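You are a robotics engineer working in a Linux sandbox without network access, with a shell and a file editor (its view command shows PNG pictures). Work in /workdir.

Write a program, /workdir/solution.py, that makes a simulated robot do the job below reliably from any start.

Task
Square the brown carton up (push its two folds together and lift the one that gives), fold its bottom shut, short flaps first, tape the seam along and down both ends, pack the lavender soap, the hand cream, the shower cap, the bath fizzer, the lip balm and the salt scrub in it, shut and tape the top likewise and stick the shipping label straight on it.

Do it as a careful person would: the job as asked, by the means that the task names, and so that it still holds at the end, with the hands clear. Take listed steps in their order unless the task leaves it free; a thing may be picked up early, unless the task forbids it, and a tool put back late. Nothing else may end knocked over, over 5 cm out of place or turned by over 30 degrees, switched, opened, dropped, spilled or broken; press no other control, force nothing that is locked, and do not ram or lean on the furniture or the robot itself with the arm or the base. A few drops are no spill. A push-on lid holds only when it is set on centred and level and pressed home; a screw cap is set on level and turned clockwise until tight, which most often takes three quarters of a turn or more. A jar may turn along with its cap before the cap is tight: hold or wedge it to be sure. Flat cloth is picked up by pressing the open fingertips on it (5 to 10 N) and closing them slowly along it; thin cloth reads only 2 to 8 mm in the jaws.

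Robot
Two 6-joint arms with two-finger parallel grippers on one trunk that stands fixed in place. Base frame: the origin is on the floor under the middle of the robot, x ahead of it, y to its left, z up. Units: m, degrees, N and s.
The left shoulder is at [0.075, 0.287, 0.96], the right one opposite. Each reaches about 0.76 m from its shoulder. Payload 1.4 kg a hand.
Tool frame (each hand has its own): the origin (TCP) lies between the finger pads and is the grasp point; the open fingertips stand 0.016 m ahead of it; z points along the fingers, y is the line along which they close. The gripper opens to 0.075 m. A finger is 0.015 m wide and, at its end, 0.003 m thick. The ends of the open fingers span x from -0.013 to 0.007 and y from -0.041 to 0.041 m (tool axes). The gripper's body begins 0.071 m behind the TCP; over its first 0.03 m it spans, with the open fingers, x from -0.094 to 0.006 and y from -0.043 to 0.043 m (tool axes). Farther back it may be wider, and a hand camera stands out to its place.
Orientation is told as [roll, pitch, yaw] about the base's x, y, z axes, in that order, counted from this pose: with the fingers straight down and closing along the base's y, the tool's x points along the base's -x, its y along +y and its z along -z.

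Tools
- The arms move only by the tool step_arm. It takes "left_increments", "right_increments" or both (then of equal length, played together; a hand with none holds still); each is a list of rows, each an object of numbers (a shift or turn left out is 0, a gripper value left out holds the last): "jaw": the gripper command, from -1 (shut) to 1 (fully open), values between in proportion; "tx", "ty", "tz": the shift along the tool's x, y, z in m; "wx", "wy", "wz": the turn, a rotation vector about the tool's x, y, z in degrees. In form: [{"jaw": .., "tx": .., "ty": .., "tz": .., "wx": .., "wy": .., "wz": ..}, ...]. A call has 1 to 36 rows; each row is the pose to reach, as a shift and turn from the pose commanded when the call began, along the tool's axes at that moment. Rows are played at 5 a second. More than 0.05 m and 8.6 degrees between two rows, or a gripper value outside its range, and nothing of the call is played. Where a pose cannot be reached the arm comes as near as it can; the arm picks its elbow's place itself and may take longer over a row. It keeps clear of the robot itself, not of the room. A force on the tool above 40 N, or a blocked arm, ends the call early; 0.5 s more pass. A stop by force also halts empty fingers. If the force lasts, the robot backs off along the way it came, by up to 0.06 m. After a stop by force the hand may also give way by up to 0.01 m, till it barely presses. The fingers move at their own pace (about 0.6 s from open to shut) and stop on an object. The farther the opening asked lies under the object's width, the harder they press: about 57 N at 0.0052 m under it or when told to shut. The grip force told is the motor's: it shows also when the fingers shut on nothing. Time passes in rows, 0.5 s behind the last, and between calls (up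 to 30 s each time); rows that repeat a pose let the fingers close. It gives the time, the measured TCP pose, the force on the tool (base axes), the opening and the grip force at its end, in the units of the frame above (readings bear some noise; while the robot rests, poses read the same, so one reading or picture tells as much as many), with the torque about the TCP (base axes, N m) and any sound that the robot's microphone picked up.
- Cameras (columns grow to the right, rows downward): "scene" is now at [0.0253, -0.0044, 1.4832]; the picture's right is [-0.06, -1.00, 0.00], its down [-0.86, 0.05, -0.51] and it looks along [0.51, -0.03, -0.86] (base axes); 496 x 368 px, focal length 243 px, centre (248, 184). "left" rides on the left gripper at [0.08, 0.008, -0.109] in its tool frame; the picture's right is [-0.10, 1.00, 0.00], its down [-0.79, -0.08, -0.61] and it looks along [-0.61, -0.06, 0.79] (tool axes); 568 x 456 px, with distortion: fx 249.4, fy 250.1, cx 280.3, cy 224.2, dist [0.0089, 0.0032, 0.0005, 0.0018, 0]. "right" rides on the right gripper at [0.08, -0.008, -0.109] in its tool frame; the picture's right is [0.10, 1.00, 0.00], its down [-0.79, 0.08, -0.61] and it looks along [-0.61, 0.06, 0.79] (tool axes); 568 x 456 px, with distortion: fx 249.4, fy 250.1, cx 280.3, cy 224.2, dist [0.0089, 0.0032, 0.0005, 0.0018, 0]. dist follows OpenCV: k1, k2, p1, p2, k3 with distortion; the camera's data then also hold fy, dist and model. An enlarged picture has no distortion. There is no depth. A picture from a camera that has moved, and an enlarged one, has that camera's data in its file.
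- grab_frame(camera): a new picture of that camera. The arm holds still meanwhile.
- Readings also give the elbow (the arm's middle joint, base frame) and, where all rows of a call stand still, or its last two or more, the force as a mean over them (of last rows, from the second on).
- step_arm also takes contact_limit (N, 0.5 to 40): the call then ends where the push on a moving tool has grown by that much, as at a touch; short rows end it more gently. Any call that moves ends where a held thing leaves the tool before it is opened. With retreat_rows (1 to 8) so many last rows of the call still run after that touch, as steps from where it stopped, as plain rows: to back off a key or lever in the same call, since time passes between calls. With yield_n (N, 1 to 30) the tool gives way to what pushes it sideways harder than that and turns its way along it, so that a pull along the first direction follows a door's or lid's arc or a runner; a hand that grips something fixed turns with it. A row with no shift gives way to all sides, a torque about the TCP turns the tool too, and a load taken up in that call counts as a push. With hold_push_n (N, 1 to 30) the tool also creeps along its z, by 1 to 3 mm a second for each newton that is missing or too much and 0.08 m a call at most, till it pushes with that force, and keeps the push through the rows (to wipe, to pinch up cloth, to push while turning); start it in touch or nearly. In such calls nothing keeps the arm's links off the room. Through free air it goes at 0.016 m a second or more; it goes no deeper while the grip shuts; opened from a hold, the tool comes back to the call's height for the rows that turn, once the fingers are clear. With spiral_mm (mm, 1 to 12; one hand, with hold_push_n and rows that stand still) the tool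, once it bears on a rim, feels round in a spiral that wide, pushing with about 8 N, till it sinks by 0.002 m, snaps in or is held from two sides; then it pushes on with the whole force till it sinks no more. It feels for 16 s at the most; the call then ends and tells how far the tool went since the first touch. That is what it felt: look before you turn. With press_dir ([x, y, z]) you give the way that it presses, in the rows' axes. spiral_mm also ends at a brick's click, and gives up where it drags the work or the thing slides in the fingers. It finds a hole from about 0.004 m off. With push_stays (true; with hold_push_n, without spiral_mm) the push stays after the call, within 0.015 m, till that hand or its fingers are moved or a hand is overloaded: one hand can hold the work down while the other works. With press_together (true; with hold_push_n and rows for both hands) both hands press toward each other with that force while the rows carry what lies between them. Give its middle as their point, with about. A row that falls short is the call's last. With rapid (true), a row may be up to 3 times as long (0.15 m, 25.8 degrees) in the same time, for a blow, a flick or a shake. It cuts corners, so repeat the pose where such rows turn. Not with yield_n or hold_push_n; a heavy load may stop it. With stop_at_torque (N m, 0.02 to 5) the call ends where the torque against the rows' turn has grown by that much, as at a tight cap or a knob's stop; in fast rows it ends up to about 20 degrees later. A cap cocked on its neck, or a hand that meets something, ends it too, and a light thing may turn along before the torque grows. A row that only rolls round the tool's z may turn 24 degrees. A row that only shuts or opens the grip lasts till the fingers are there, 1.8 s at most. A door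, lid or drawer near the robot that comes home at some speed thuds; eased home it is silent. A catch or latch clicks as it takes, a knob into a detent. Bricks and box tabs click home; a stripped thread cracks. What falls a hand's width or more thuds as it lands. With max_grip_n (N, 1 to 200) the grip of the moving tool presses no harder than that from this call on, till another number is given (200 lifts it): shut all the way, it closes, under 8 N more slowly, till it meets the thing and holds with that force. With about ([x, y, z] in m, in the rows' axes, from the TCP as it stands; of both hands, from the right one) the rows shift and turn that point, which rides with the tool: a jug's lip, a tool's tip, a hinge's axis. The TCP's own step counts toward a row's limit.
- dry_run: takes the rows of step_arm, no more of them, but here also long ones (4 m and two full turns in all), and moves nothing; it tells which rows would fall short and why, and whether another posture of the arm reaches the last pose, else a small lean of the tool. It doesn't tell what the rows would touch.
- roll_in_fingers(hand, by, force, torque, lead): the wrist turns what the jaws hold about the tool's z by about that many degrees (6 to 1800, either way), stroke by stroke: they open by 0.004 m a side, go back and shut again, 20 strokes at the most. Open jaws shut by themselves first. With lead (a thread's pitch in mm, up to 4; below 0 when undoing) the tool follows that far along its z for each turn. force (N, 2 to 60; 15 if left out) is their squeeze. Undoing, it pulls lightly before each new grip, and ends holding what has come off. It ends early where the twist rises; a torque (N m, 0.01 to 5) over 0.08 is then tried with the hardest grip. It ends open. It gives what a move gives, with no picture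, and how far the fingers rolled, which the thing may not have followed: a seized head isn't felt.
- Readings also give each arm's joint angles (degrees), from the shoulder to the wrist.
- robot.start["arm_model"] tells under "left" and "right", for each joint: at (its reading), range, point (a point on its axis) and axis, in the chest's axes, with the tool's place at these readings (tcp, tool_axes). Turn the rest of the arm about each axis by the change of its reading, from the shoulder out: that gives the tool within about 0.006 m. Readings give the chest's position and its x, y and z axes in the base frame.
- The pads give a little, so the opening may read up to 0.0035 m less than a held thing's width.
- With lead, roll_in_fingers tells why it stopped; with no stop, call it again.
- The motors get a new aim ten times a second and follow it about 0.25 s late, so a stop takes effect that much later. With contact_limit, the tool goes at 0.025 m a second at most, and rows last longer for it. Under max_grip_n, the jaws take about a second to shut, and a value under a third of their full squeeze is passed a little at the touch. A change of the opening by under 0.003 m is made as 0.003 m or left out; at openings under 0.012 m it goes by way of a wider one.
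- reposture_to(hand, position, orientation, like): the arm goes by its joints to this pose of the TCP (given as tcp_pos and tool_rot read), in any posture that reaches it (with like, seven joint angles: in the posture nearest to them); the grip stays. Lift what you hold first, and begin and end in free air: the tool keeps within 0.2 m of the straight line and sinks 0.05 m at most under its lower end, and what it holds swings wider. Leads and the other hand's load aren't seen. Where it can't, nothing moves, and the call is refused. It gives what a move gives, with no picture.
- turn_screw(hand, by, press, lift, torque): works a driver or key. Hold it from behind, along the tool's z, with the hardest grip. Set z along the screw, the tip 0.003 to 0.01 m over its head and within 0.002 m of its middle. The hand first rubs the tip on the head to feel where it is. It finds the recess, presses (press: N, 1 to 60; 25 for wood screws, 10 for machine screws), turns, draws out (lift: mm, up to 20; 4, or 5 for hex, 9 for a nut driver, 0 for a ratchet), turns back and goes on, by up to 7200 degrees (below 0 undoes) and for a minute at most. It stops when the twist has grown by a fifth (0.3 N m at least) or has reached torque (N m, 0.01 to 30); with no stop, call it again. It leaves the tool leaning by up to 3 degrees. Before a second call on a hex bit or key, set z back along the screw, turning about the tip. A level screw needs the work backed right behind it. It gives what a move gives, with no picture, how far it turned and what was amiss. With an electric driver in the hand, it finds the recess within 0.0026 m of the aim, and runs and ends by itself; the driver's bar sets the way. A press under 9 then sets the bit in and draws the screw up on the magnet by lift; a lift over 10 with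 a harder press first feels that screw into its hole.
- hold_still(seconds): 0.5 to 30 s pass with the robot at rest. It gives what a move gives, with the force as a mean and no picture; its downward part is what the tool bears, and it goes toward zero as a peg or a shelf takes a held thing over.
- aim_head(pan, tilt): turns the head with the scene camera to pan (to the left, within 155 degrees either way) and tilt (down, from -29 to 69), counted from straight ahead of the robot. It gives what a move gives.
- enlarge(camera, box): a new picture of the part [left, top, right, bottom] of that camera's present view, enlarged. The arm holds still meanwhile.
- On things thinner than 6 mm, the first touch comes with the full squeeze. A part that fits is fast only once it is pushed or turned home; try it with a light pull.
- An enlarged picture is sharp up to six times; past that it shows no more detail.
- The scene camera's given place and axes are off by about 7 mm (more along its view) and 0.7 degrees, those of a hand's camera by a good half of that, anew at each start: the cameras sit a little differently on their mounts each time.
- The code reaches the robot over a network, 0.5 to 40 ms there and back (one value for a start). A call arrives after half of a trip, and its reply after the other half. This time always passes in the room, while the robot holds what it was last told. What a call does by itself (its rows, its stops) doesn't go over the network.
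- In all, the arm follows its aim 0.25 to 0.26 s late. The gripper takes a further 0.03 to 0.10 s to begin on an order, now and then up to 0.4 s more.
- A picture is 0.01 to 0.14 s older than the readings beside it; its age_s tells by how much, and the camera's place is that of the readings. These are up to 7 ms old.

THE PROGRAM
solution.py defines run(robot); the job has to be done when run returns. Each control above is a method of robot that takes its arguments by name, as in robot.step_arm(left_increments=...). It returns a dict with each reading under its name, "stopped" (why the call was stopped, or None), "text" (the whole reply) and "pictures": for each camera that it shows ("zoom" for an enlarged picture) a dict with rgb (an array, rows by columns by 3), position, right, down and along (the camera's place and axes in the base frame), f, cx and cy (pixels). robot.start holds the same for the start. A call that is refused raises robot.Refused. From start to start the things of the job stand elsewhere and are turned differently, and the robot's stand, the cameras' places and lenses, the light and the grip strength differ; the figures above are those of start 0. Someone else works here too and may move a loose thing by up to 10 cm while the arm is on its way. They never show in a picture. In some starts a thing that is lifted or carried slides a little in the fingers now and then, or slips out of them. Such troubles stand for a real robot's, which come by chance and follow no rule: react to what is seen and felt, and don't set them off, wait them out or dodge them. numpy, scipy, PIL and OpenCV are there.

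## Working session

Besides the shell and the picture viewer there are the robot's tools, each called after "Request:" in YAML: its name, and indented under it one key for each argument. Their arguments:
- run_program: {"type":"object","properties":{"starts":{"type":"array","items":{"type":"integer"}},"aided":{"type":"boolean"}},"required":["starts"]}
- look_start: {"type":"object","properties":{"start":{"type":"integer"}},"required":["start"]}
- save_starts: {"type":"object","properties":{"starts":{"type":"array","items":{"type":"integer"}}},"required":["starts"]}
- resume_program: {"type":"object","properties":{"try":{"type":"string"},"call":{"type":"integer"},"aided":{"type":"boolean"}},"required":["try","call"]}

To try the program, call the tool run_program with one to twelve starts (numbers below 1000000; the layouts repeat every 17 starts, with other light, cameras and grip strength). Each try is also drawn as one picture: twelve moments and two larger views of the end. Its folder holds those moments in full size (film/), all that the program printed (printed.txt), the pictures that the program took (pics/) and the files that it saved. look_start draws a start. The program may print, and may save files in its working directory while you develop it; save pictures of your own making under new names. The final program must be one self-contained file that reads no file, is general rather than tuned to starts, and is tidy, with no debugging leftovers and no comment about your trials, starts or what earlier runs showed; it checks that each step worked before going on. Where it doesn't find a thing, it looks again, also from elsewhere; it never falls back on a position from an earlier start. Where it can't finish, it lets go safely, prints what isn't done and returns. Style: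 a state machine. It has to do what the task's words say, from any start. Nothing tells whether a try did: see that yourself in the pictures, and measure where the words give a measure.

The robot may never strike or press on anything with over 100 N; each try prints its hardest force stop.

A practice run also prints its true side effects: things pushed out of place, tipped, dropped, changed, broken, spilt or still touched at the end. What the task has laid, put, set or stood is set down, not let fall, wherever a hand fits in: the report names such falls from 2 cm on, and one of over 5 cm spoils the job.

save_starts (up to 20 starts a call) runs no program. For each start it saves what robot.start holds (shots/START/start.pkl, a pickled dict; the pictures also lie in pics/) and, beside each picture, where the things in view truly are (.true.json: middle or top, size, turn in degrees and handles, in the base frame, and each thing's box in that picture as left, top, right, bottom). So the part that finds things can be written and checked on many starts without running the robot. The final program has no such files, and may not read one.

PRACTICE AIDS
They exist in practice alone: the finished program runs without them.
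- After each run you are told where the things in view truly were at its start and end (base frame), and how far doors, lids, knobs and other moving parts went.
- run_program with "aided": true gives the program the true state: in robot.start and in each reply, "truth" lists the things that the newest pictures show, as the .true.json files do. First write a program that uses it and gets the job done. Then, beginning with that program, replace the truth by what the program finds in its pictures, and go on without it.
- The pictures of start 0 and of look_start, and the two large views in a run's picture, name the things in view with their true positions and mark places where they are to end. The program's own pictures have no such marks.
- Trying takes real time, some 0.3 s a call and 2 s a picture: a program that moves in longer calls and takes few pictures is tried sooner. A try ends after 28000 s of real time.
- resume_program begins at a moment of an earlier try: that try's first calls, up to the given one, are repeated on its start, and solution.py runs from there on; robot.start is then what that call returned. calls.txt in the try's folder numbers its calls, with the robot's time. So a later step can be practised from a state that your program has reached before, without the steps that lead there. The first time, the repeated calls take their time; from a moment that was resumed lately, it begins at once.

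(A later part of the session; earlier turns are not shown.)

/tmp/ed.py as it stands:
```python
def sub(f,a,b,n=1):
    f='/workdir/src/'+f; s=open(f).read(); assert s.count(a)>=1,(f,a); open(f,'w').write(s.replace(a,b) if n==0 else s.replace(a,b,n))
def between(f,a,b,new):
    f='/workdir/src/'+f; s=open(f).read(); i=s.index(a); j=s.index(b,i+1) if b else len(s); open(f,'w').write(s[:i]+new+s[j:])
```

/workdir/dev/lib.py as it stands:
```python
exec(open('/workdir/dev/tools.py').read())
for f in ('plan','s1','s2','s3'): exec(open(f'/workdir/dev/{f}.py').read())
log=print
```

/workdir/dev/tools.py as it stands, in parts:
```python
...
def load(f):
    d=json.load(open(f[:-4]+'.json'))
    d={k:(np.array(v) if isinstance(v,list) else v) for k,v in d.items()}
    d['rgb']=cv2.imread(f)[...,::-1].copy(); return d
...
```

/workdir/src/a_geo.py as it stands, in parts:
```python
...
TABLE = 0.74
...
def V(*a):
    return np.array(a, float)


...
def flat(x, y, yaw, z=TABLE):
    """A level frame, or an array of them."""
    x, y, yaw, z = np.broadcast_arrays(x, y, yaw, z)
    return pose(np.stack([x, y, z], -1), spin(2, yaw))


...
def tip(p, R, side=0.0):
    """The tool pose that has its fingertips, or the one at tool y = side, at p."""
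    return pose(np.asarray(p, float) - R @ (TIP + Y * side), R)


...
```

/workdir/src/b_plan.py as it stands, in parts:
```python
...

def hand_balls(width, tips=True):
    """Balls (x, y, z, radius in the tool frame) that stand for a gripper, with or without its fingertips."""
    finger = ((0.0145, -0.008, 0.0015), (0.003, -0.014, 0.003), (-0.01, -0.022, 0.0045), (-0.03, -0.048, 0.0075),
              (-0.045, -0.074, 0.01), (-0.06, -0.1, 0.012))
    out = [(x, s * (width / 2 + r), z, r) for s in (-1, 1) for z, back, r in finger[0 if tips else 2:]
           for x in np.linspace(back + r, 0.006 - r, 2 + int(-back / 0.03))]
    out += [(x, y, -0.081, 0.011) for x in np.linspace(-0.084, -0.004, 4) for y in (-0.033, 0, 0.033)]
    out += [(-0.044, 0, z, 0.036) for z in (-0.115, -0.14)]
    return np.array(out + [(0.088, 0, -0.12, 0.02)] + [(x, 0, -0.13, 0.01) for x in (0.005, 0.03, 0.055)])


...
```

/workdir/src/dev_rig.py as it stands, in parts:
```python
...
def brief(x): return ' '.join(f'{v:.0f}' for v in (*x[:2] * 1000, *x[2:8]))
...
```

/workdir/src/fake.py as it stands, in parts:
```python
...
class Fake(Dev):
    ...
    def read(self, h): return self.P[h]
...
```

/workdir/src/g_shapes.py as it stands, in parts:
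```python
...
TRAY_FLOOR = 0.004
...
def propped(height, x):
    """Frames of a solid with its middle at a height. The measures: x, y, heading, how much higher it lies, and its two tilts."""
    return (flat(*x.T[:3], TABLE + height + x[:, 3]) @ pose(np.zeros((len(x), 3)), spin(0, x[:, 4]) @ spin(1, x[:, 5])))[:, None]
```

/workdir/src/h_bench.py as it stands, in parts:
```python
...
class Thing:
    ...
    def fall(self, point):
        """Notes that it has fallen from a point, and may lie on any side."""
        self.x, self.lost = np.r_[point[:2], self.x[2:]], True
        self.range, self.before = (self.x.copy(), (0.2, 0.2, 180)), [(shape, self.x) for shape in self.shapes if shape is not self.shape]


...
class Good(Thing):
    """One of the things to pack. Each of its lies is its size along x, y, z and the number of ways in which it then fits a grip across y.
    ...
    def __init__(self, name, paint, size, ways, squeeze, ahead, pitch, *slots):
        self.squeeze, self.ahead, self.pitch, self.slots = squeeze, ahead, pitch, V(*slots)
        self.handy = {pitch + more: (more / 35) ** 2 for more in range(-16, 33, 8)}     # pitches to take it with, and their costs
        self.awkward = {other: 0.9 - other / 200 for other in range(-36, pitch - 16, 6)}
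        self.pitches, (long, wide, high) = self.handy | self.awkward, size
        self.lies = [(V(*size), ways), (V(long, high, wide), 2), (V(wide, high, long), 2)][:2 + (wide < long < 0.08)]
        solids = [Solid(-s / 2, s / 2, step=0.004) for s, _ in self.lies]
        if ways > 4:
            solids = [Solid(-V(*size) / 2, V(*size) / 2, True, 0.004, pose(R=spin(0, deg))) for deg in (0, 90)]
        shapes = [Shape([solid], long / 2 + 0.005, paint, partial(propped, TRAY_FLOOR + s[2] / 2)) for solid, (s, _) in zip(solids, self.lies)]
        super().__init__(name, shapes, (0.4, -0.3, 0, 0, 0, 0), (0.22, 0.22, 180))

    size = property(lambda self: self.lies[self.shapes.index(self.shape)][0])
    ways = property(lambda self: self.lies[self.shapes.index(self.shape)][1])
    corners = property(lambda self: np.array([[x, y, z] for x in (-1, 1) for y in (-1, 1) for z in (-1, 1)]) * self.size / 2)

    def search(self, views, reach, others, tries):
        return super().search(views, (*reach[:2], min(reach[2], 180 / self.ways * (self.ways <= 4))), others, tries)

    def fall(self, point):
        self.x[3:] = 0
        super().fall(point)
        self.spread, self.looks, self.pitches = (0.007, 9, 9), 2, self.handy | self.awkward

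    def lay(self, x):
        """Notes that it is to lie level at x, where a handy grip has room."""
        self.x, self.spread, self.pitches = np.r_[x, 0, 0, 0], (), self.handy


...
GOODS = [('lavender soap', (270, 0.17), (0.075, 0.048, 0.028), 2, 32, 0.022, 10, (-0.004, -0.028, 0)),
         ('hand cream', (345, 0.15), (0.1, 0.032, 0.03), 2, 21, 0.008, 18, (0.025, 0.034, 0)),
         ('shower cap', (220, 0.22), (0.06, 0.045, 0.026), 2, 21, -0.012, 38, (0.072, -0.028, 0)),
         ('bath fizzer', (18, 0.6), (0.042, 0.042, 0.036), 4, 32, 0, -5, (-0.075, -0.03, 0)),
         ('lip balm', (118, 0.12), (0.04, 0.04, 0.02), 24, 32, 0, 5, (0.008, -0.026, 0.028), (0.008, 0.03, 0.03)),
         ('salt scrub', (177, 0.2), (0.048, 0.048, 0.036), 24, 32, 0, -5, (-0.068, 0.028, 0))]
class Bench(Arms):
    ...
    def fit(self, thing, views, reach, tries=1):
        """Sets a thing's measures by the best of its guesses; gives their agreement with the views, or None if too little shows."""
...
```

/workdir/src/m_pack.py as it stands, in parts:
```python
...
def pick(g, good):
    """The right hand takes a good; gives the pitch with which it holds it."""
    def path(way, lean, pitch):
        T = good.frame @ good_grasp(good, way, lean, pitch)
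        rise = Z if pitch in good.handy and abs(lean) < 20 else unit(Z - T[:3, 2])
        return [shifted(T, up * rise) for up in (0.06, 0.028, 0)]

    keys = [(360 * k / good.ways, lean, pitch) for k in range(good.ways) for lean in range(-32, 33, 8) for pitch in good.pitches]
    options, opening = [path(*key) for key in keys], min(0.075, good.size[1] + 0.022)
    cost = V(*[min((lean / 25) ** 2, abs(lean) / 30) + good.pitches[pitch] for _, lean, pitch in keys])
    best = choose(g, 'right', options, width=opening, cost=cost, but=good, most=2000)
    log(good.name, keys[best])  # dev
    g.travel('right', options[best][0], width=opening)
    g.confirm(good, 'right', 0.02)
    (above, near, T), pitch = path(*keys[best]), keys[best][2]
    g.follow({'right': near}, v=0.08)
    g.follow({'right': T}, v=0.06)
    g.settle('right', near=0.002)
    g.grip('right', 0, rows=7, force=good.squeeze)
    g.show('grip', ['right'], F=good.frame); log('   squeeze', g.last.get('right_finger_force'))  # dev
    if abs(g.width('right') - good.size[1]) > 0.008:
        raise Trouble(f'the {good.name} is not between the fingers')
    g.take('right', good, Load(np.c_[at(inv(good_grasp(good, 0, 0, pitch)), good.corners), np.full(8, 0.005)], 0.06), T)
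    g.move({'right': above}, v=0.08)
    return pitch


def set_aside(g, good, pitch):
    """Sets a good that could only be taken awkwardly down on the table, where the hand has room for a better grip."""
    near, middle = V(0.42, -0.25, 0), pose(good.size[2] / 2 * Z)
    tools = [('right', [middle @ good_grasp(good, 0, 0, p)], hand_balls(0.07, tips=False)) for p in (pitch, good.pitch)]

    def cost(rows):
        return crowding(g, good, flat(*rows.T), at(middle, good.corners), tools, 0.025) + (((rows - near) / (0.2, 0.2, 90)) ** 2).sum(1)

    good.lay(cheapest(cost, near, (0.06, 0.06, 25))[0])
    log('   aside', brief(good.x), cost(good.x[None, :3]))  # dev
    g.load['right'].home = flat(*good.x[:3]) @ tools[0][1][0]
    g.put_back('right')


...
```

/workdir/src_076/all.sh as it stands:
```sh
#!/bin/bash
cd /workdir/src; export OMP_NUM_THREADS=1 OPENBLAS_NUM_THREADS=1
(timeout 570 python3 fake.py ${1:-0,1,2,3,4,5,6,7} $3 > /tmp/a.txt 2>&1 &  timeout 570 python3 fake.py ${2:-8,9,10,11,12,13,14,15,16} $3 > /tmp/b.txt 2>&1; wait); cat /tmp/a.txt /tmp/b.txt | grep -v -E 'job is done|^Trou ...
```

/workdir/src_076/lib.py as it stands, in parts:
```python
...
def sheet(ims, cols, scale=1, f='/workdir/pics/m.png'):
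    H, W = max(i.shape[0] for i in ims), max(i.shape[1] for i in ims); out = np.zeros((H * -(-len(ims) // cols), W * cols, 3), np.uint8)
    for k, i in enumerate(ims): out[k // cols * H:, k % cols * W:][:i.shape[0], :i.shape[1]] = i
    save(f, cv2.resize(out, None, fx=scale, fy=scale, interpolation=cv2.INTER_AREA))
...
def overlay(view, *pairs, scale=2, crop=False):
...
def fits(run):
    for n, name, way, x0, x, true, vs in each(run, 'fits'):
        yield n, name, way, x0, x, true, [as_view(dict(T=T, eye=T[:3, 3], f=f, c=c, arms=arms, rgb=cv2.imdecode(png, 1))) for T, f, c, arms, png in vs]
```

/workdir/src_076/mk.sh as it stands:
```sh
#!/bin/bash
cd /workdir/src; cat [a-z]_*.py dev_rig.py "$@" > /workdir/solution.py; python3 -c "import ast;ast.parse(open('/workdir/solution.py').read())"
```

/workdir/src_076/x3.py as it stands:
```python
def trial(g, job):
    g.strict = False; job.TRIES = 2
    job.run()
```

```bash
cd /workdir/src; cat lib.py; python3 fake.py 15 v near_flap^ 2>&1 | awk '/^== pack/{p=1} /^== near_flap\^/{p=0} p' | cut -c1-150
```

```text
import glob, json
for f in sorted(glob.glob('/workdir/src/[a-z]_*.py')) + ['/workdir/src/dev_rig.py']: exec(open(f).read())
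exec(open('/workdir/dev/tools.py').read().split('\n', 1)[1])
log = print
def as_view(d):
    v = View.__new__(View); v.__dict__.update(d); v.nearest = None; v.tints = {}; return v
def cal(run):
    views, shots, mount = pickle.load(open(f'/workdir/runs/{run}/cal.pkl', 'rb')); return [as_view(v) for v in views], shots, mount
def sheet(ims, cols, scale=1, f='/workdir/pics/m.png'):
    H, W = max(i.shape[0] for i in ims), max(i.shape[1] for i in ims); out = np.zeros((H * -(-len(ims) // cols), W * cols, 3), np.uint8)
    for k, i in enumerate(ims): out[k // cols * H:, k % cols * W:][:i.shape[0], :i.shape[1]] = i
    save(f, cv2.resize(out, None, fx=scale, fy=scale, interpolation=cv2.INTER_AREA))
class FakeG:
    def correct(self, h, shift, zero): SHIFT[h] += shift; ZERO[h] += zero
def recal(run):
    for h in HANDS: SHIFT[h] *= 0; ZERO[h] *= 0
    views, shots, mount = cal(run); e = Eyes.__new__(Eyes); e.g = FakeG(); e.mount = mount; e.whole = as_view(views[0].__dict__); e.solve(views, shots)
    for v, T in zip(views, [e.whole.T] * 4 + [fk(h, q + ZERO[h]) @ e.mount[h] for h, q in shots]): v.T, v.eye = T, T[:3, 3]
    e.views = views; return e
def six(D): return f'{(D[:3,3]*1000).round(1)} {np.degrees(rotvec(D[:3,:3])).round(2)}'
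def gauge(views,T):
    tr=truths(T); items=[]; names=[n for n in ('gun','carton','tray','feeder') if n in tr]
    for v in views:
        for n in names:
            shape,y=tr[n]; k=shape.visible(v,y,[tr[m] for m in names if m!=n]); k[::2]=False
            if k.sum()>20: items.append((v,*[a[0] for a in shape.points(y[None],k)]))
    rng=np.random.default_rng(0); g=np.zeros(6); w=V(*[.006]*3,*[.012]*3); C=pose([.45,.1,.75])
    for blur in np.geomspace(.01,.001,14):
        rows=g+w*rng.normal(size=(250,6)); G=np.array([C@nudge(r)@inv(C) for r in rows]); RT=G[:,:3,:3].transpose(0,2,1)
        tot=sum(v.match(p@RT+G[:,None,:3,3],d@RT,blur).sum(1) for v,p,d in items); b=rows[np.argsort(-tot)[:20]]; g,w=b.mean(0),.7*b.std(0)+.4*w
    return C@nudge(g)@inv(C),six(nudge(g)),(tot.max()/sum(len(p) for _,p,_ in items)).round(2)

def survey(run):
    views, truth, head, mount, zero = pickle.load(open(f'/workdir/runs/{run}/survey.pkl', 'rb')); return [as_view(v) for v in views], truth
def overlay(view, *pairs, scale=2, crop=False):
    im = cv2.resize(view.rgb, None, fx=scale, fy=scale, interpolation=cv2.INTER_CUBIC); allp = []
    for shape, x in pairs:
        seen = shape.visible(view, V(*x)); P, D = shape.points(V(*x)[None], seen)
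        if not seen.any(): continue
        for p, m in zip((view.pixel(P[0]) + .5) * scale - .5, view.match(P, D, 0)[0]):
            cv2.circle(im, tuple((p * 8).round().astype(int)), 9, (0, 255, 0) if m > .3 else (255, 0, 255), -1, cv2.LINE_AA, 3); allp.append(p)
    if crop and allp:
        lo, hi = np.maximum(np.min(allp, 0) - 25, 0).astype(int), (np.max(allp, 0) + 25).astype(int); im = im[lo[1]:hi[1], lo[0]:hi[0]]
    return np.ascontiguousarray(im)
def survey2(run):
    vs, T, hs, G, c = pickle.load(open(f'/workdir/runs/{run}/survey2.pkl', 'rb')); return [as_view(v) for v in vs], T, [as_view(v) for v in hs], G
def best_views(views, shape, x, n):
    return sorted(views, key=lambda v: -shape.visible(v, x).sum() / np.linalg.norm(v.eye - V(*x[:2], TABLE)))[:n]
HEAD11 = nudge(np.r_[V(10.7, -9, 15.7) / 1000, np.radians([-.73, .52, -.14])])
def old_views(run):
    tr = [(n, T) for n, k, T in each(run, 'truth') if k == 'enlarge']; fs = sorted(glob.glob(f'/workdir/runs/{run}/pics/*zoom.png'))[-len(tr):]
    st = {d['n']: d for d in each(run, 'states')} if os.path.exists(f'/workdir/runs/{run}/states.pkl') else {}
    for (n, T), f in zip(tr, fs):
        pic = load(f); arms = np.zeros((0, 3)), np.zeros(0)
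        if n - 1 in st: arms = [np.concatenate(p) for p in zip(*[swept(h, [shifted(st[n - 1]['aim'][h], V(.01, -.002, .004))], hand_balls(.03)) for h in HANDS])]
        yield n, View(pic, given_pose(pic) @ HEAD11, arms), T
def fits(run):
    for n, name, way, x0, x, true, vs in each(run, 'fits'):
        yield n, name, way, x0, x, true, [as_view(dict(T=T, eye=T[:3, 3], f=f, c=c, arms=arms, rgb=cv2.imdecode(png, 1))) for T, f, c, arms, png in vs]
== pack^ 315 38 18 90 0 0 0 0
   choose pick right 48 room 40 clear 17 apart 60
lavender soap (0.0, 0, -6)
   squeeze None
   choose way_in right 13 room 18 clear 6 apart 60
   way (15, 0) [18. 19. 19. 21. 28.]
   above slot 11
== pack^ 315 38 18 90 0 0 0 0
   choose pick right 68 room 42 clear 16 apart 60
hand cream (0.0, 0, -6)
   squeeze None
   aside 453 -211 -34 0 0 0 [0.2302]
== pack^ 315 38 18 90 0 0 0 0
   choose pick right 30 room 45 clear 32 apart 60
hand cream (0.0, 0, 18)
   squeeze None
   choose way_in right 6 room 30 clear -0 apart 60
   way (5, 0.02) [30. 34. 35. 38. 39.]
   above slot 12
== pack^ 315 38 18 90 0 0 0 0
   choose pick right 94 room 29 clear 8 apart 60
shower cap (0.0, 8, -24)
   squeeze None
   aside 442 -206 -52 0 0 0 [0.4088]
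== pack^ 315 38 18 90 0 0 0 0
   choose pick right 30 room 43 clear 21 apart 60
shower cap (0.0, 0, 38)
   squeeze None
   choose way_in right 1 room 29 clear 2 apart 60
   way (0, 0) [29. 36. 41. 46. 52.]
   above slot 13
== pack^ 315 38 18 90 0 0 0 0
   choose pick right 42 room 37 clear 22 apart 60
bath fizzer (0.0, 0, -5)
   squeeze None
   choose way_in right 20 room 18 clear 9 apart 60
   way (25, -0.02) [18. 18. 18. 21. 33.]
   above slot 13
== pack^ 315 38 18 90 0 0 0 0
   choose pick right 266 room 51 clear 17 apart 60
lip balm (30.0, 0, 5)
   squeeze None
   choose way_in right 13 room 18 clear 8 apart 60
   way (15, 0) [18. 18. 18. 18. 24.]
   above slot -13
== pack^ 315 38 18 90 0 0 0 0
   choose pick right 42 room 38 clear 28 apart 60
salt scrub (0.0, 0, -5)
   squeeze None
   choose way_in right 17 room 31 clear 12 apart 60
   way (20, 0) [31. 31. 32. 35. 40.]
   above slot 14
```

```bash
cd /workdir/src; grep -n "tips" *.py | grep -v '"""' | cut -c1-170; python3 - <<'EOF'
exec(open('/tmp/ed.py').read())
import glob,os
sub('b_plan.py', 'def hand_balls(width, tips=True):', 'def hand_balls(width, skip=0):')
sub('b_plan.py', 'that stand for a gripper, with or without its fingertips."""', 'that stand for a gripper; of each finger so many rows are skipped, from its tip."""')
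sub('b_plan.py', 'finger[0 if tips else 2:]', 'finger[skip:]')
for f in glob.glob('/workdir/src/*.py'):
    s=open(f).read()
    if 'tips=False' in s: open(f,'w').write(s.replace('tips=False','skip=2'))
sub('m_pack.py', "options, width=opening, cost=cost, but=good, most=2000)", "options, hand=hand_balls(opening, skip=1), cost=cost, but=good, most=2000)")
EOF
cat > /tmp/t1.py <<'EOF'
exec(open('/workdir/src/lib.py').read())
for run in ('076_start0','076_start2','076_start6'):
    for n,name,way,x0,x,true,vs in fits(run):
        if name in [g[0] for g in GOODS] and n>530: print(run,n,name,brief(x0),'|',brief(x),'|',None if true is None else brief(true),[(v.rgb.shape[1],round(v.f[0])) for v in vs])
EOF
python3 /tmp/t1.py
```

```text
b_plan.py:9:def hand_balls(width, tips=True):
b_plan.py:13:    out = [(x, s * (width / 2 + r), z, r) for s in (-1, 1) for z, back, r in finger[0 if tips else 2:]
b_plan.py:113:        T, hand = pose(p - R @ TIP, R), hand_balls(np.broadcast_to(width, len(points))[k], tips=False)
b_plan.py:145:    room, hand = room.min(1), hand_balls(width, tips=False) if hand is None else hand
j_flaps.py:42:    While nothing else keeps the carton square, the tips start apart: they turn the skewed end wall square
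l_flip.py:21:    Both open fingertips are on a long wall. They grip only where they stand nearly square on it: the left ones do so
m_pack.py:70:    tools = [('right', [middle @ good_grasp(good, 0, 0, p)], hand_balls(0.07, tips=False)) for p in (pitch, good.pitch)]
076_start0 531 bath fizzer 402 -256 30 | 400 -257 29 | 403 -256 119 [(568, 249)]
076_start0 553 lip balm 470 -204 0 | 466 -206 0 | 471 -204 122 [(568, 249)]
076_start0 554 lip balm 470 -204 0 | 465 -202 0 | 471 -204 122 [(568, 249), (496, 1075)]
076_start0 576 salt scrub 545 -171 0 | 545 -169 0 | 547 -172 122 [(568, 249)]
076_start0 591 salt scrub 499 -118 0 | 582 -183 -40 | 597 -188 -38 [(496, 850)]
076_start0 592 salt scrub 582 -183 -40 | 582 -183 -36 | 597 -188 -38 [(496, 1207)]
076_start0 595 salt scrub 499 -118 0 | 582 -184 142 | 597 -188 -38 [(568, 249), (496, 850)]
076_start0 596 salt scrub 582 -184 142 | 584 -185 144 | 597 -188 -38 [(568, 249), (496, 1207)]
076_start0 599 salt scrub 499 -118 0 | 585 -191 -135 | 597 -188 -38 [(568, 249), (568, 249), (496, 850)]
076_start0 600 salt scrub 499 -118 0 | 486 -113 10 | 597 -188 -38 [(568, 249), (568, 249), (496, 1207)]
076_start0 601 salt scrub 499 -118 0 | 582 -183 141 | 597 -188 -38 [(496, 850)]
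076_start0 602 salt scrub 582 -183 141 | 582 -183 144 | 597 -188 -38 [(496, 1207)]
076_start0 605 salt scrub 499 -118 0 | 582 -183 141 | 597 -188 -38 [(568, 249), (496, 850)]
076_start0 606 salt scrub 582 -183 141 | 583 -185 144 | 597 -188 -38 [(568, 249), (496, 1207)]
076_start0 609 salt scrub 499 -118 0 | 584 -191 45 | 597 -188 -38 [(568, 249), (568, 249), (496, 850)]
076_start0 610 salt scrub 499 -118 0 | 482 -111 10 | 597 -188 -38 [(568, 249), (568, 249), (496, 1207)]
076_start0 612 salt scrub 499 -118 0 | 515 -120 11 | 597 -188 -38 [(568, 249)]
076_start0 613 salt scrub 499 -118 0 | 599 -196 124 | 597 -188 -38 [(568, 249), (496, 1051)]
076_start0 621 salt scrub 499 -118 0 | 582 -183 -40 | 597 -188 -38 [(496, 850)]
076_start0 622 salt scrub 582 -183 -40 | 582 -183 -38 | 597 -188 -38 [(496, 1207)]
076_start0 625 salt scrub 499 -118 0 | 606 -191 -43 | 597 -188 -38 [(568, 249), (496, 850)]
076_start0 626 salt scrub 499 -118 0 | 534 -137 -15 | 597 -188 -38 [(568, 249), (496, 1207)]
076_start0 629 salt scrub 499 -118 0 | 600 -178 45 | 597 -188 -38 [(568, 249), (568, 249), (496, 850)]
076_start0 630 salt scrub 499 -118 0 | 512 -97 -7 | 597 -188 -38 [(568, 249), (568, 249), (496, 1207)]
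076_start0 631 salt scrub 499 -118 0 | 581 -183 141 | 597 -188 -38 [(496, 850)]
076_start0 632 salt scrub 581 -183 141 | 582 -183 144 | 597 -188 -38 [(496, 1207)]
076_start0 635 salt scrub 499 -118 0 | 606 -191 -42 | 597 -188 -38 [(568, 249), (496, 850)]
076_start0 636 salt scrub 499 -118 0 | 485 -94 -12 | 597 -188 -38 [(568, 249), (496, 1207)]
076_start0 639 salt scrub 499 -118 0 | 594 -185 -144 | 597 -188 -38 [(568, 249), (568, 249), (496, 850)]
076_start0 640 salt scrub 594 -185 -144 | 595 -185 -144 | 597 -188 -38 [(568, 249), (568, 249), (496, 1216)]
076_start2 537 lavender soap 494 -319 63 | 494 -318 63 | 496 -318 63 [(568, 249)]
076_start2 549 hand cream 429 -263 57 | 429 -263 57 | 430 -262 57 [(496, 965)]
076_start2 550 salt scrub 544 -226 0 | 543 -226 0 | 546 -226 60 [(496, 965)]
076_start2 551 shower cap 346 -238 63 | 346 -238 63 | 347 -237 63 [(496, 962)]
076_start2 552 bath fizzer 404 -138 -33 | 404 -138 -33 | 405 -138 57 [(496, 972)]
076_start2 553 lip balm 480 -174 0 | 477 -172 0 | 482 -173 60 [(496, 965)]
076_start2 554 lip balm 480 -174 0 | 480 -174 0 | 482 -173 60 [(496, 965), (496, 965)]
076_start2 556 lavender soap 505 -296 63 | 496 -312 245 | 498 -311 65 [(496, 785)]
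076_start2 557 lavender soap 496 -312 245 | 496 -311 245 | 498 -311 65 [(496, 965)]
076_start2 559 lavender soap 496 -311 245 | 497 -313 245 | 498 -311 65 [(568, 249)]
076_start2 573 hand cream 429 -263 57 | 427 -262 60 | 428 -261 60 [(496, 965)]
076_start2 574 salt scrub 543 -226 0 | 544 -228 0 | 546 -226 60 [(496, 965)]
076_start2 575 salt scrub 543 -226 0 | 545 -228 0 | 546 -226 60 [(496, 965), (496, 965)]
076_start2 576 shower cap 346 -238 63 | 346 -238 63 | 347 -237 63 [(496, 962)]
076_start2 577 bath fizzer 404 -138 -33 | 404 -138 -33 | 405 -138 57 [(496, 972)]
076_start2 578 lip balm 480 -174 0 | 480 -174 0 | 482 -173 60 [(496, 965)]
076_start2 579 lip balm 480 -174 0 | 481 -174 0 | 482 -173 60 [(496, 965), (496, 965)]
076_start2 581 lavender soap 442 -129 245 | 497 -234 334 | 492 -230 62 [(496, 752)]
076_start2 582 lavender soap 497 -234 334 | 497 -234 335 | 492 -230 62 [(496, 965)]
076_start6 543 bath fizzer 465 -276 20 | 465 -274 20 | 466 -276 19 [(568, 249)]
076_start6 566 lip balm 505 -352 0 | 504 -354 0 | 506 -351 22 [(568, 249)]
076_start6 589 salt scrub 524 -430 0 | 525 -429 0 | 525 -432 22 [(568, 249)]
```

```bash
cd /workdir/src; cat > /tmp/t2.py <<'EOF'
exec(open('/workdir/src/lib.py').read())
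class B(Bench):
    def __init__(s): s.things=[]; s.tray=s.leaflet=None
    def report(s,thing,fits,views): print('   ',*[f'[{thing.shapes.index(f[3])}] {brief(np.r_[f[4][:3],f[4][3]*1000,f[4][4:]])} ev{f[0]:.0f} r{f[1]:.2f} n{f[2]};' for f in fits])
g=B(); ims=[]
for run,name,p,steps in (('076_start0','salt scrub',(.499,-.118),((591,592),(595,596),(599,596))),('076_start2','lavender soap',(.442,-.129),((581,582),)),('076_start2','lavender soap',(.505,-.296),((556,557),))):
    F={n:(true,vs) for n,nm,way,x0,x,true,vs in fits(run) if nm==name}
    for a,b in steps:
        t=Good(*[q for q in GOODS if q[0]==name][0]); t.fall(V(*p)); t0=time.time()
        print(run,a,'true',brief(F[a][0])); g.fit(t,F[a][1],t.range[1],8); t.before=[]; print(g.fit(t,F[b][1],(.025,.025,8),3), time.time()-t0)
        ims+=[overlay(v,(t.shape,t.x),scale=2 if v.f[0]>500 else 5,crop=True) for v in F[b][1]]
sheet(ims,4)
EOF
python3 /tmp/t2.py
```

```text
076_start0 591 true 597 -188 -38
    [0] 582 -184 0 13 1 -24 ev26 r0.53 n67; [1] 595 -188 -39 0 13 -7 ev37 r0.70 n68;
    [1] 611 -192 -39 -19 11 -15 ev40 r0.75 n67;
0.7542302221589874 1.431645154953003
076_start0 595 true 597 -188 -38
    [0] 587 -186 0 7 3 -24 ev41 r0.55 n102; [1] 597 -189 -39 -2 12 -7 ev52 r0.72 n92;
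    [1] 601 -189 -39 -7 11 -9 ev56 r0.76 n91;
0.7630470170259088 2.735750198364258
076_start0 599 true 597 -188 -38
    [0] 599 -186 0 -5 -7 -12 ev68 r0.55 n170; [1] 595 -189 -41 -4 6 -8 ev78 r0.65 n156;
    [1] 601 -189 -39 -7 11 -17 ev56 r0.76 n91;
0.7603072461045414 2.980260133743286
076_start2 581 true 492 -230 62
    [0] 514 -233 -26 7 -3 15 ev53 r0.60 n118; [1] 496 -234 -26 8 -1 22 ev81 r0.82 n120; [2] 491 -231 -25 -2 -1 1 ev83 r0.85 n119;
    [2] 492 -232 -25 -3 -1 1 ev83 r0.84 n119;
0.8436482444553368 2.040407419204712
076_start2 556 true 498 -311 65
    [0] 496 -312 64 -0 0 2 ev90 r0.92 n116; [1] 487 -306 63 1 -1 4 ev81 r0.84 n117; [2] 493 -294 65 -10 -15 4 ev67 r0.72 n118;
    [0] 495 -311 64 1 1 1 ev89 r0.92 n116;
0.9188778670458064 2.072514533996582
```

```bash
cd /workdir/src; python3 - <<'EOF'
exec(open('/tmp/ed.py').read())
sub('g_shapes.py', "    return (flat(*x.T[:3], TABLE + height + x[:, 3]) @", "    return (flat(*x.T[:3], TABLE + height + np.maximum(x[:, 3], -TRAY_FLOOR)) @")
open('/workdir/src/x3.py','w').write("def trial(g, job):\n    g.strict = False; job.TRIES = 3\n    job.run()\n")
EOF
python3 /tmp/t2.py | head -12; ./all.sh 15 3; ./mk.sh x3.py; rm -rf ../src_079; cp -r ../src ../src_079
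```

```text
076_start0 591 true 597 -188 -38
    [0] 582 -184 0 13 1 -24 ev26 r0.53 n67; [1] 585 -184 -38 12 13 2 ev37 r0.69 n69;
    [1] 585 -182 -37 10 14 4 ev40 r0.71 n71;
0.7073606001684485 1.4006609916687012
076_start0 595 true 597 -188 -38
    [0] 587 -186 0 7 3 -24 ev41 r0.55 n102; [1] 598 -189 -39 -6 12 -13 ev53 r0.73 n91;
    [1] 599 -189 -39 -9 11 -20 ev55 r0.76 n90;
0.7580756817656413 2.6970739364624023
076_start0 599 true 597 -188 -38
    [0] 598 -186 0 -7 -7 -12 ev67 r0.54 n170; [1] 595 -189 -40 -7 6 -1 ev78 r0.65 n157;
    [1] 599 -189 -39 -10 11 -10 ev55 r0.76 n90;
0.7572412966388609 2.810683488845825
--- 15 high 1.08 | square 347 203 10 | overbend 371 70 10 | far_flap 422 57 37 | pack^ 315 38 18 | far_flap^ 422 57 37
    tip_over: l clear 4@travel:carry/label feeder 
    pack^: r clear -4@pick/bath fizzer 
--- 3 high 1.08 | square 364 217 15 | overbend 396 102 15 | far_flap 375 77 33 | pack^ 317 38 17 | far_flap^ 406 84 37
```

```bash
cd /workdir/src; python3 - <<'EOF'
exec(open('/tmp/ed.py').read())
sub('h_bench.py', "        self.pitches, (long, wide, high) = self.handy | self.awkward, size\n", "        self.fallen, self.laid, (long, wide, high) = False, False, size\n")
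sub('h_bench.py', "    corners = property(", "    spread = property(lambda self: self.fallen * V(0.007, 9, 9 * (self.ways > 2 or self.lies[0][1] <= 4)))\n    looks = property(lambda self: 1 + self.fallen)\n    pitches = property(lambda self: self.handy if self.laid else self.handy | self.awkward)\n    corners = property(")
sub('h_bench.py', "        self.x[3:] = 0\n        super().fall(point)\n        self.spread, self.looks, self.pitches = (0.007, 9, 9), 2, self.handy | self.awkward\n", "        self.x[3:], self.fallen, self.laid = 0, True, False\n        super().fall(point)\n")
sub('h_bench.py', "self.x, self.spread, self.pitches = np.r_[x, 0, 0, 0], (), self.handy", "self.x, self.fallen, self.laid = np.r_[x, 0, 0, 0], False, True")
EOF
python3 /tmp/t2.py | head -12;  python3 fake.py 15 v near_flap^ 2>&1 | grep -A3 "^shower\|^hand cr\|^laven\|pack^:" | cut -c1-150; python3 -c "
import pickle; print(pickle.load(open('/workdir/dev/goods.pkl','rb'))[15])"
```

```text
076_start0 591 true 597 -188 -38
    [0] 582 -184 0 13 1 -24 ev26 r0.53 n67; [1] 585 -184 -38 12 13 0 ev37 r0.69 n68;
    [1] 587 -183 -37 7 14 0 ev40 r0.72 n70;
0.720231071827236 1.3410933017730713
076_start0 595 true 597 -188 -38
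    [0] 587 -186 0 7 3 -24 ev41 r0.55 n102; [1] 599 -189 -39 -6 12 0 ev53 r0.73 n91;
    [1] 599 -189 -39 -9 11 0 ev55 r0.75 n92;
0.7459616760241516 2.779816150665283
076_start0 599 true 597 -188 -38
    [0] 598 -186 0 -7 -7 -12 ev67 r0.54 n170; [1] 595 -189 -41 -8 6 0 ev79 r0.65 n158;
    [1] 599 -189 -39 -10 11 0 ev55 r0.75 n91;
0.7541547250631049 2.8202526569366455
lavender soap (0.0, 0, -6)
   squeeze None
   choose way_in right 13 room 18 clear 6 apart 60
   way (15, 0) [18. 19. 19. 21. 28.]
--
hand cream (0.0, 0, 0)
   squeeze None
   aside 463 -226 -20 0 0 0 [0.1273]
== pack^ 315 38 18 90 0 0 0 0
--
hand cream (0.0, 0, 18)
   squeeze None
   choose way_in right 6 room 30 clear -0 apart 60
   way (5, 0.02) [30. 34. 35. 38. 39.]
--
shower cap (0.0, 0, -24)
   squeeze None
   aside 442 -206 -52 0 0 0 [0.4088]
== pack^ 315 38 18 90 0 0 0 0
--
shower cap (0.0, 0, 38)
   squeeze None
   choose way_in right 1 room 29 clear 2 apart 60
   way (0, 0) [29. 36. 41. 46. 52.]
--
    pack^: r clear -4@pick/bath fizzer «grip('right', 0, rows=7, force=good.sque»
{'lavender soap': (0.244, -0.321, 18.0), 'hand cream': (0.236, -0.235, 12.0), 'shower cap': (0.195, -0.158, 18.0), 'bath fizzer': (0.306, -0.128, 12.0), 'lip balm': (0.336, -0.208, 15.0), 'salt scrub': (0.344, -0.291, 15.0)}
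```

```bash
cd /workdir/src; python3 - <<'EOF'
exec(open('/tmp/ed.py').read())
sub('m_pack.py', "hand=hand_balls(opening, skip=1), cost", "hand=np.r_[hand_balls(opening, 1), hand_balls(good.size[1], 1)], cost")
EOF
python3 fake.py 15 v near_flap^ 2>&1 | grep "choose pick\|^shower\|^hand cr\|^laven\|pack^:\|^---" | cut -c1-150;  ./mk.sh x3.py; rm -rf ../src_079; cp -r ../src ../src_079
```

```text
   choose pick right 48 room 40 clear 10 apart 60
lavender soap (0.0, 0, -6)
   choose pick right 69 room 40 clear 10 apart 60
hand cream (0.0, 0, 0)
   choose pick right 30 room 45 clear 21 apart 60
hand cream (0.0, 0, 18)
   choose pick right 95 room 31 clear 2 apart 60
shower cap (0.0, 8, -18)
   choose pick right 30 room 47 clear 18 apart 60
shower cap (0.0, 0, 38)
   choose pick right 42 room 37 clear 17 apart 60
   choose pick right 266 room 51 clear 6 apart 60
   choose pick right 42 room 38 clear 17 apart 60
--- 15 robot 847s cpu 29s high 1.08
    pack^: r clear 3@pick/bath fizzer «grip('right', 0, rows=7, force=good.sque»
```

Request:
run_program:
  starts: [3,4,7,12]
  aided: true

```text
start 3: the program ran to its end; ended at 1269 s after 953 calls; force stops 1, the hardest at 49 N; side effects: none; picture: runs/079_start3/film.png
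truly, at the start (base frame, m): lavender soap middle [0.388, -0.121, 0.758], turned -168.0 degrees; brown carton inside top [0.351, 0.253, 0.818], turned -79.0 degrees; hand cream middle [0.387, -0.207, 0.759], turned -174.0 degrees; shower cap middle [0.421, -0.288, 0.757], turned -168.0 degrees; bath fizzer middle [0.307, -0.306, 0.762], turned -174.0 degrees; lip balm middle [0.286, -0.224, 0.754], turned -171.0 degrees; salt scrub middle [0.285, -0.141, 0.762], turned -171.0 degrees; shipping label middle [0.543, 0.332, 0.815], turned -82.0 degrees; brown carton back bottom flap middle [0.335, 0.097, 0.751], turned to 0.0 degrees (shut 90.0, open 0.0); gift tray middle [0.353, -0.213, 0.745], turned -171.0 degrees; brown carton right bottom flap middle [0.345, 0.063, 0.744], turned to -0.0 degrees (shut 90.0, open 0.0); brown carton front bottom flap middle [0.307, 0.244, 0.742], turned to 0.0 degrees (shut 90.0, open 0.0); brown carton back wall middle [0.422, 0.113, 0.751], turned to 178.0 degrees (shut 90.0, open 0.0); brown carton left bottom flap middle [0.305, 0.28, 0.748], turned to 0.0 degrees (shut 90.0, open 0.0); brown carton right wall middle [0.429, 0.079, 0.744], turned to 2.0 degrees (shut 90.0, open 0.0); brown carton left wall middle [0.388, 0.295, 0.748], turned to 2.0 degrees (shut 90.0, open 0.0)
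truly, at the end (base frame, m): brown carton middle [0.366, 0.151, 0.792], turned 40.0 degrees; shipping label middle [0.114, 0.623, 0.932], turned 60.0 degrees; red tape gun middle [0.351, 0.534, 0.769], turned -51.0 degrees
truly, parts that move: brown carton back bottom flap turns from 90 (shut) to 0 (open) degrees: 0 at the start, -36.5 to 90.3 on the way, 90 at the end; brown carton right bottom flap turns from 90 (shut) to 0 (open) degrees: -0 at the start, -0 to 126.1 on the way, 89.7 at the end; brown carton front bottom flap turns from 90 (shut) to 0 (open) degrees: 0 at the start, -4.6 to 90.3 on the way, 90 at the end; brown carton back wall turns from 90 (shut) to 0 (open) degrees: 178 at the start, 45 to 178 on the way, 91 at the end; brown carton left bottom flap turns from 90 (shut) to 0 (open) degrees: 0 at the start, -0.9 to 127.8 on the way, 89.7 at the end; brown carton right wall turns from 90 (shut) to 0 (open) degrees: 2 at the start, 2 to 135 on the way, 89 at the end; brown carton left wall turns from 90 (shut) to 0 (open) degrees: 2 at the start, 2 to 135 on the way, 89 at the end; brown carton back top flap turns from 90 (shut) to 0 (open) degrees: 0 at the start, -4.2 to 90.3 on the way, 90.3 at the end
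Trouble with squaring the carton up: the carton has not opened
Trouble with folding the first short flap: the flap is caught
Trouble with packing: the lip balm is not between the fingers
Trouble with peeling the label off its feeder: stopped in row 3 (left hand): the force on the tool passed its limit at 49 N (the readings are from after the stop); the commanded pose is now the measured one
Trouble with peeling the label off its feeder: the label feeder is not seen where it should be
Trouble with peeling the label off its feeder: the label feeder is not seen where it should be
Not done: peeling the label off its feeder, and all that comes after it.

start 4: the program ran to its end; ended at 1350 s after 1029 calls; force stops 1, the hardest at 51 N; side effects: none; picture: runs/079_start4/film.png
truly, at the start (base frame, m): lavender soap middle [0.269, -0.281, 0.758], turned -87.0 degrees; brown carton inside top [0.338, 0.045, 0.818], turned -84.0 degrees; hand cream middle [0.354, -0.296, 0.759], turned -93.0 degrees; shower cap middle [0.439, -0.276, 0.757], turned -87.0 degrees; bath fizzer middle [0.439, -0.391, 0.762], turned -93.0 degrees; lip balm middle [0.354, -0.399, 0.754], turned -90.0 degrees; salt scrub middle [0.272, -0.386, 0.762], turned -90.0 degrees; shipping label middle [0.536, 0.187, 0.815], turned -80.0 degrees; gift tray middle [0.354, -0.331, 0.745], turned -90.0 degrees; brown carton front bottom flap middle [0.294, 0.041, 0.742], turned to 0.0 degrees (shut 90.0, open 0.0); brown carton left bottom flap middle [0.294, 0.076, 0.748], turned to 0.0 degrees (shut 90.0, open 0.0); brown carton back bottom flap middle [0.309, -0.108, 0.751], turned to 0.0 degrees (shut 90.0, open 0.0); brown carton left wall middle [0.379, 0.084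, 0.748], turned to 2.0 degrees (shut 90.0, open 0.0); brown carton right bottom flap middle [0.316, -0.143, 0.744], turned to -0.0 degrees (shut 90.0, open 0.0); brown carton back wall middle [0.397, -0.1, 0.751], turned to 178.0 degrees (shut 90.0, open 0.0); brown carton right wall middle [0.4, -0.135, 0.744], turned to 2.0 degrees (shut 90.0, open 0.0)
truly, at the end (base frame, m): brown carton middle [0.402, 0.048, 0.792], turned 30.0 degrees; shipping label middle [0.425, 0.013, 0.845], turned -61.0 degrees
truly, parts that move: brown carton front bottom flap turns from 90 (shut) to 0 (open) degrees: 0 at the start, -1.4 to 90.3 on the way, 90 at the end; brown carton left bottom flap turns from 90 (shut) to 0 (open) degrees: 0 at the start, 0 to 130.3 on the way, 89.7 at the end; brown carton back bottom flap turns from 90 (shut) to 0 (open) degrees: 0 at the start, -16.4 to 90.3 on the way, 90 at the end; brown carton left wall turns from 90 (shut) to 0 (open) degrees: 2 at the start, 2 to 135 on the way, 89.1 at the end; brown carton right bottom flap turns from 90 (shut) to 0 (open) degrees: -0 at the start, -0.5 to 129.2 on the way, 89.7 at the end; brown carton back wall turns from 90 (shut) to 0 (open) degrees: 178 at the start, 45 to 178 on the way, 90.9 at the end; brown carton right wall turns from 90 (shut) to 0 (open) degrees: 2 at the start, 2 to 135 on the way, 89.1 at the end; brown carton back top flap turns from 90 (shut) to 0 (open) degrees: 0 at the start, -13.3 to 90.3 on the way, 90.3 at the end
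Trouble with taping the seam: the tape does not hold the seam shut
Trouble with peeling the label off its feeder: stopped in row 2 (left hand): the force on the tool passed its limit at 51 N (the readings are from after the stop); the commanded pose is now the measured one
The job is done.

start 7: the program ran to its end; ended at 1248 s after 955 calls; force stops 0; side effects: none; picture: runs/079_start7/film.png
truly, at the start (base frame, m): lavender soap middle [0.543, -0.249, 0.758], turned 134.0 degrees; hand cream middle [0.47, -0.294, 0.759], turned 128.0 degrees; shower cap middle [0.419, -0.365, 0.757], turned 134.0 degrees; bath fizzer middle [0.343, -0.279, 0.762], turned 128.0 degrees; lip balm middle [0.402, -0.217, 0.754], turned 131.0 degrees; salt scrub middle [0.472, -0.173, 0.762], turned 131.0 degrees; shipping label middle [0.651, 0.266, 0.815], turned -93.0 degrees; brown carton back bottom flap middle [0.394, 0.047, 0.751], turned to 0.0 degrees (shut 90.0, open 0.0); brown carton right bottom flap middle [0.399, 0.012, 0.744], turned to -0.0 degrees (shut 90.0, open 0.0); brown carton front bottom flap middle [0.389, 0.197, 0.742], turned to 0.0 degrees (shut 90.0, open 0.0); brown carton left bottom flap middle [0.392, 0.232, 0.748], turned to 0.0 degrees (shut 90.0, open 0.0); brown carton back wall middle [0.483, 0.05, 0.751], turned to 178.0 degrees (shut 90.0, open 0.0); brown carton right wall middle [0.484, 0.014, 0.744], turned to 2.0 degrees (shut 90.0, open 0.0); brown carton left wall middle [0.477, 0.235, 0.748], turned to 2.0 degrees (shut 90.0, open 0.0); gift tray middle [0.447, -0.268, 0.745], turned 131.0 degrees; brown carton back top flap middle [0.571, 0.052, 0.751], turned to 0.0 degrees (shut 90.0, open 0.0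)
truly, at the end (base frame, m): brown carton middle [0.377, 0.07, 0.792], turned 35.0 degrees; shipping label middle [0.408, 0.035, 0.845], turned -56.0 degrees
truly, parts that move: brown carton back bottom flap turns from 90 (shut) to 0 (open) degrees: 0 at the start, -14.9 to 90.3 on the way, 90 at the end; brown carton right bottom flap turns from 90 (shut) to 0 (open) degrees: -0 at the start, -0 to 132 on the way, 89.7 at the end; brown carton front bottom flap turns from 90 (shut) to 0 (open) degrees: 0 at the start, -1.7 to 90.3 on the way, 90 at the end; brown carton left bottom flap turns from 90 (shut) to 0 (open) degrees: 0 at the start, 0 to 126.3 on the way, 89.7 at the end; brown carton back wall turns from 90 (shut) to 0 (open) degrees: 178 at the start, 45 to 178 on the way, 90.9 at the end; brown carton right wall turns from 90 (shut) to 0 (open) degrees: 2 at the start, 2 to 135 on the way, 89.1 at the end; brown carton left wall turns from 90 (shut) to 0 (open) degrees: 2 at the start, 2 to 135 on the way, 89.1 at the end; brown carton back top flap turns from 90 (shut) to 0 (open) degrees: 0 at the start, -1.5 to 90.3 on the way, 90.3 at the end
Trouble with packing: the lavender soap is not between the fingers
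The job is done.

start 12: the program ran to its end; ended at 1078 s after 798 calls; force stops 1, the hardest at 44 N; side effects: none; picture: runs/079_start12/film.png
truly, at the start (base frame, m): lavender soap middle [0.33, -0.315, 0.758], turned -20.0 degrees; brown carton inside top [0.439, 0.195, 0.818], turned -117.0 degrees; hand cream middle [0.378, -0.243, 0.759], turned -26.0 degrees; shower cap middle [0.393, -0.157, 0.757], turned -20.0 degrees; bath fizzer middle [0.499, -0.202, 0.762], turned -26.0 degrees; lip balm middle [0.472, -0.284, 0.754], turned -23.0 degrees; salt scrub middle [0.428, -0.354, 0.762], turned -23.0 degrees; shipping label middle [0.64, 0.334, 0.815], turned -99.0 degrees; gift tray middle [0.41, -0.257, 0.745], turned -23.0 degrees; brown carton back bottom flap middle [0.332, 0.081, 0.751], turned to 0.0 degrees (shut 90.0, open 0.0); brown carton right bottom flap middle [0.319, 0.048, 0.744], turned to -0.0 degrees (shut 90.0, open 0.0); brown carton right top flap middle [0.471, -0.029, 0.744], turned to -0.0 degrees (shut 90.0, open 0.0); brown carton right wall middle [0.395, 0.009, 0.744], turned to 2.0 degrees (shut 90.0, open 0.0); brown carton back wall middle [0.411, 0.041, 0.751], turned to 178.0 degrees (shut 90.0, open 0.0); brown carton front bottom flap middle [0.4, 0.215, 0.742], turned to 0.0 degrees (shut 90.0, open 0.0); brown carton back top flap middle [0.49, 0.0, 0.751], turned to 0.0 degrees (shut 90.0, open 0.0)
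truly, at the end (base frame, m): brown carton middle [0.352, 0.112, 0.792], turned 39.0 degrees; lavender soap middle [0.419, 0.031, 0.761], turned 38.0 degrees; hand cream middle [0.4, 0.096, 0.762], turned 37.0 degrees; shower cap middle [0.478, 0.077, 0.76], turned 40.0 degrees; lip balm middle [0.429, 0.038, 0.785], turned 106.0 degrees; salt scrub middle [0.322, 0.032, 0.765], turned 86.0 degrees; shipping label middle [0.64, 0.334, 0.815], turned -99.0 degrees
truly, parts that move: brown carton back bottom flap turns from 90 (shut) to 0 (open) degrees: 0 at the start, -37.7 to 90.3 on the way, 90 at the end; brown carton right bottom flap turns from 90 (shut) to 0 (open) degrees: -0 at the start, -0 to 120.1 on the way, 89.7 at the end; brown carton right top flap turns from 90 (shut) to 0 (open) degrees: -0 at the start, -18.2 to 2.5 on the way, -2.1 at the end; brown carton right wall turns from 90 (shut) to 0 (open) degrees: 2 at the start, 2 to 135 on the way, 88.5 at the end; brown carton back wall turns from 90 (shut) to 0 (open) degrees: 178 at the start, 45 to 178 on the way, 91.5 at the end; brown carton front bottom flap turns from 90 (shut) to 0 (open) degrees: 0 at the start, -1.8 to 90.3 on the way, 90 at the end; brown carton back top flap turns from 90 (shut) to 0 (open) degrees: 0 at the start, -6.7 to 1.3 on the way, -2.2 at the end; brown carton front top flap turns from 90 (shut) to 0 (open) degrees: 0 at the start, -1.5 to 18.7 on the way, 3.7 at the end
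Trouble with tipping the carton over: the carton is not seen where it should be
Trouble with packing: stopped in row 3 (right hand): the force on the tool passed its limit at 44 N (the readings are from after the stop); the commanded pose is now the measured one
Trouble with folding the second short flap: the flap is caught
Trouble with folding the second short flap: the flap is caught
Trouble with folding the second short flap: the flap is caught
Not done: folding the second short flap, and all that comes after it.
```

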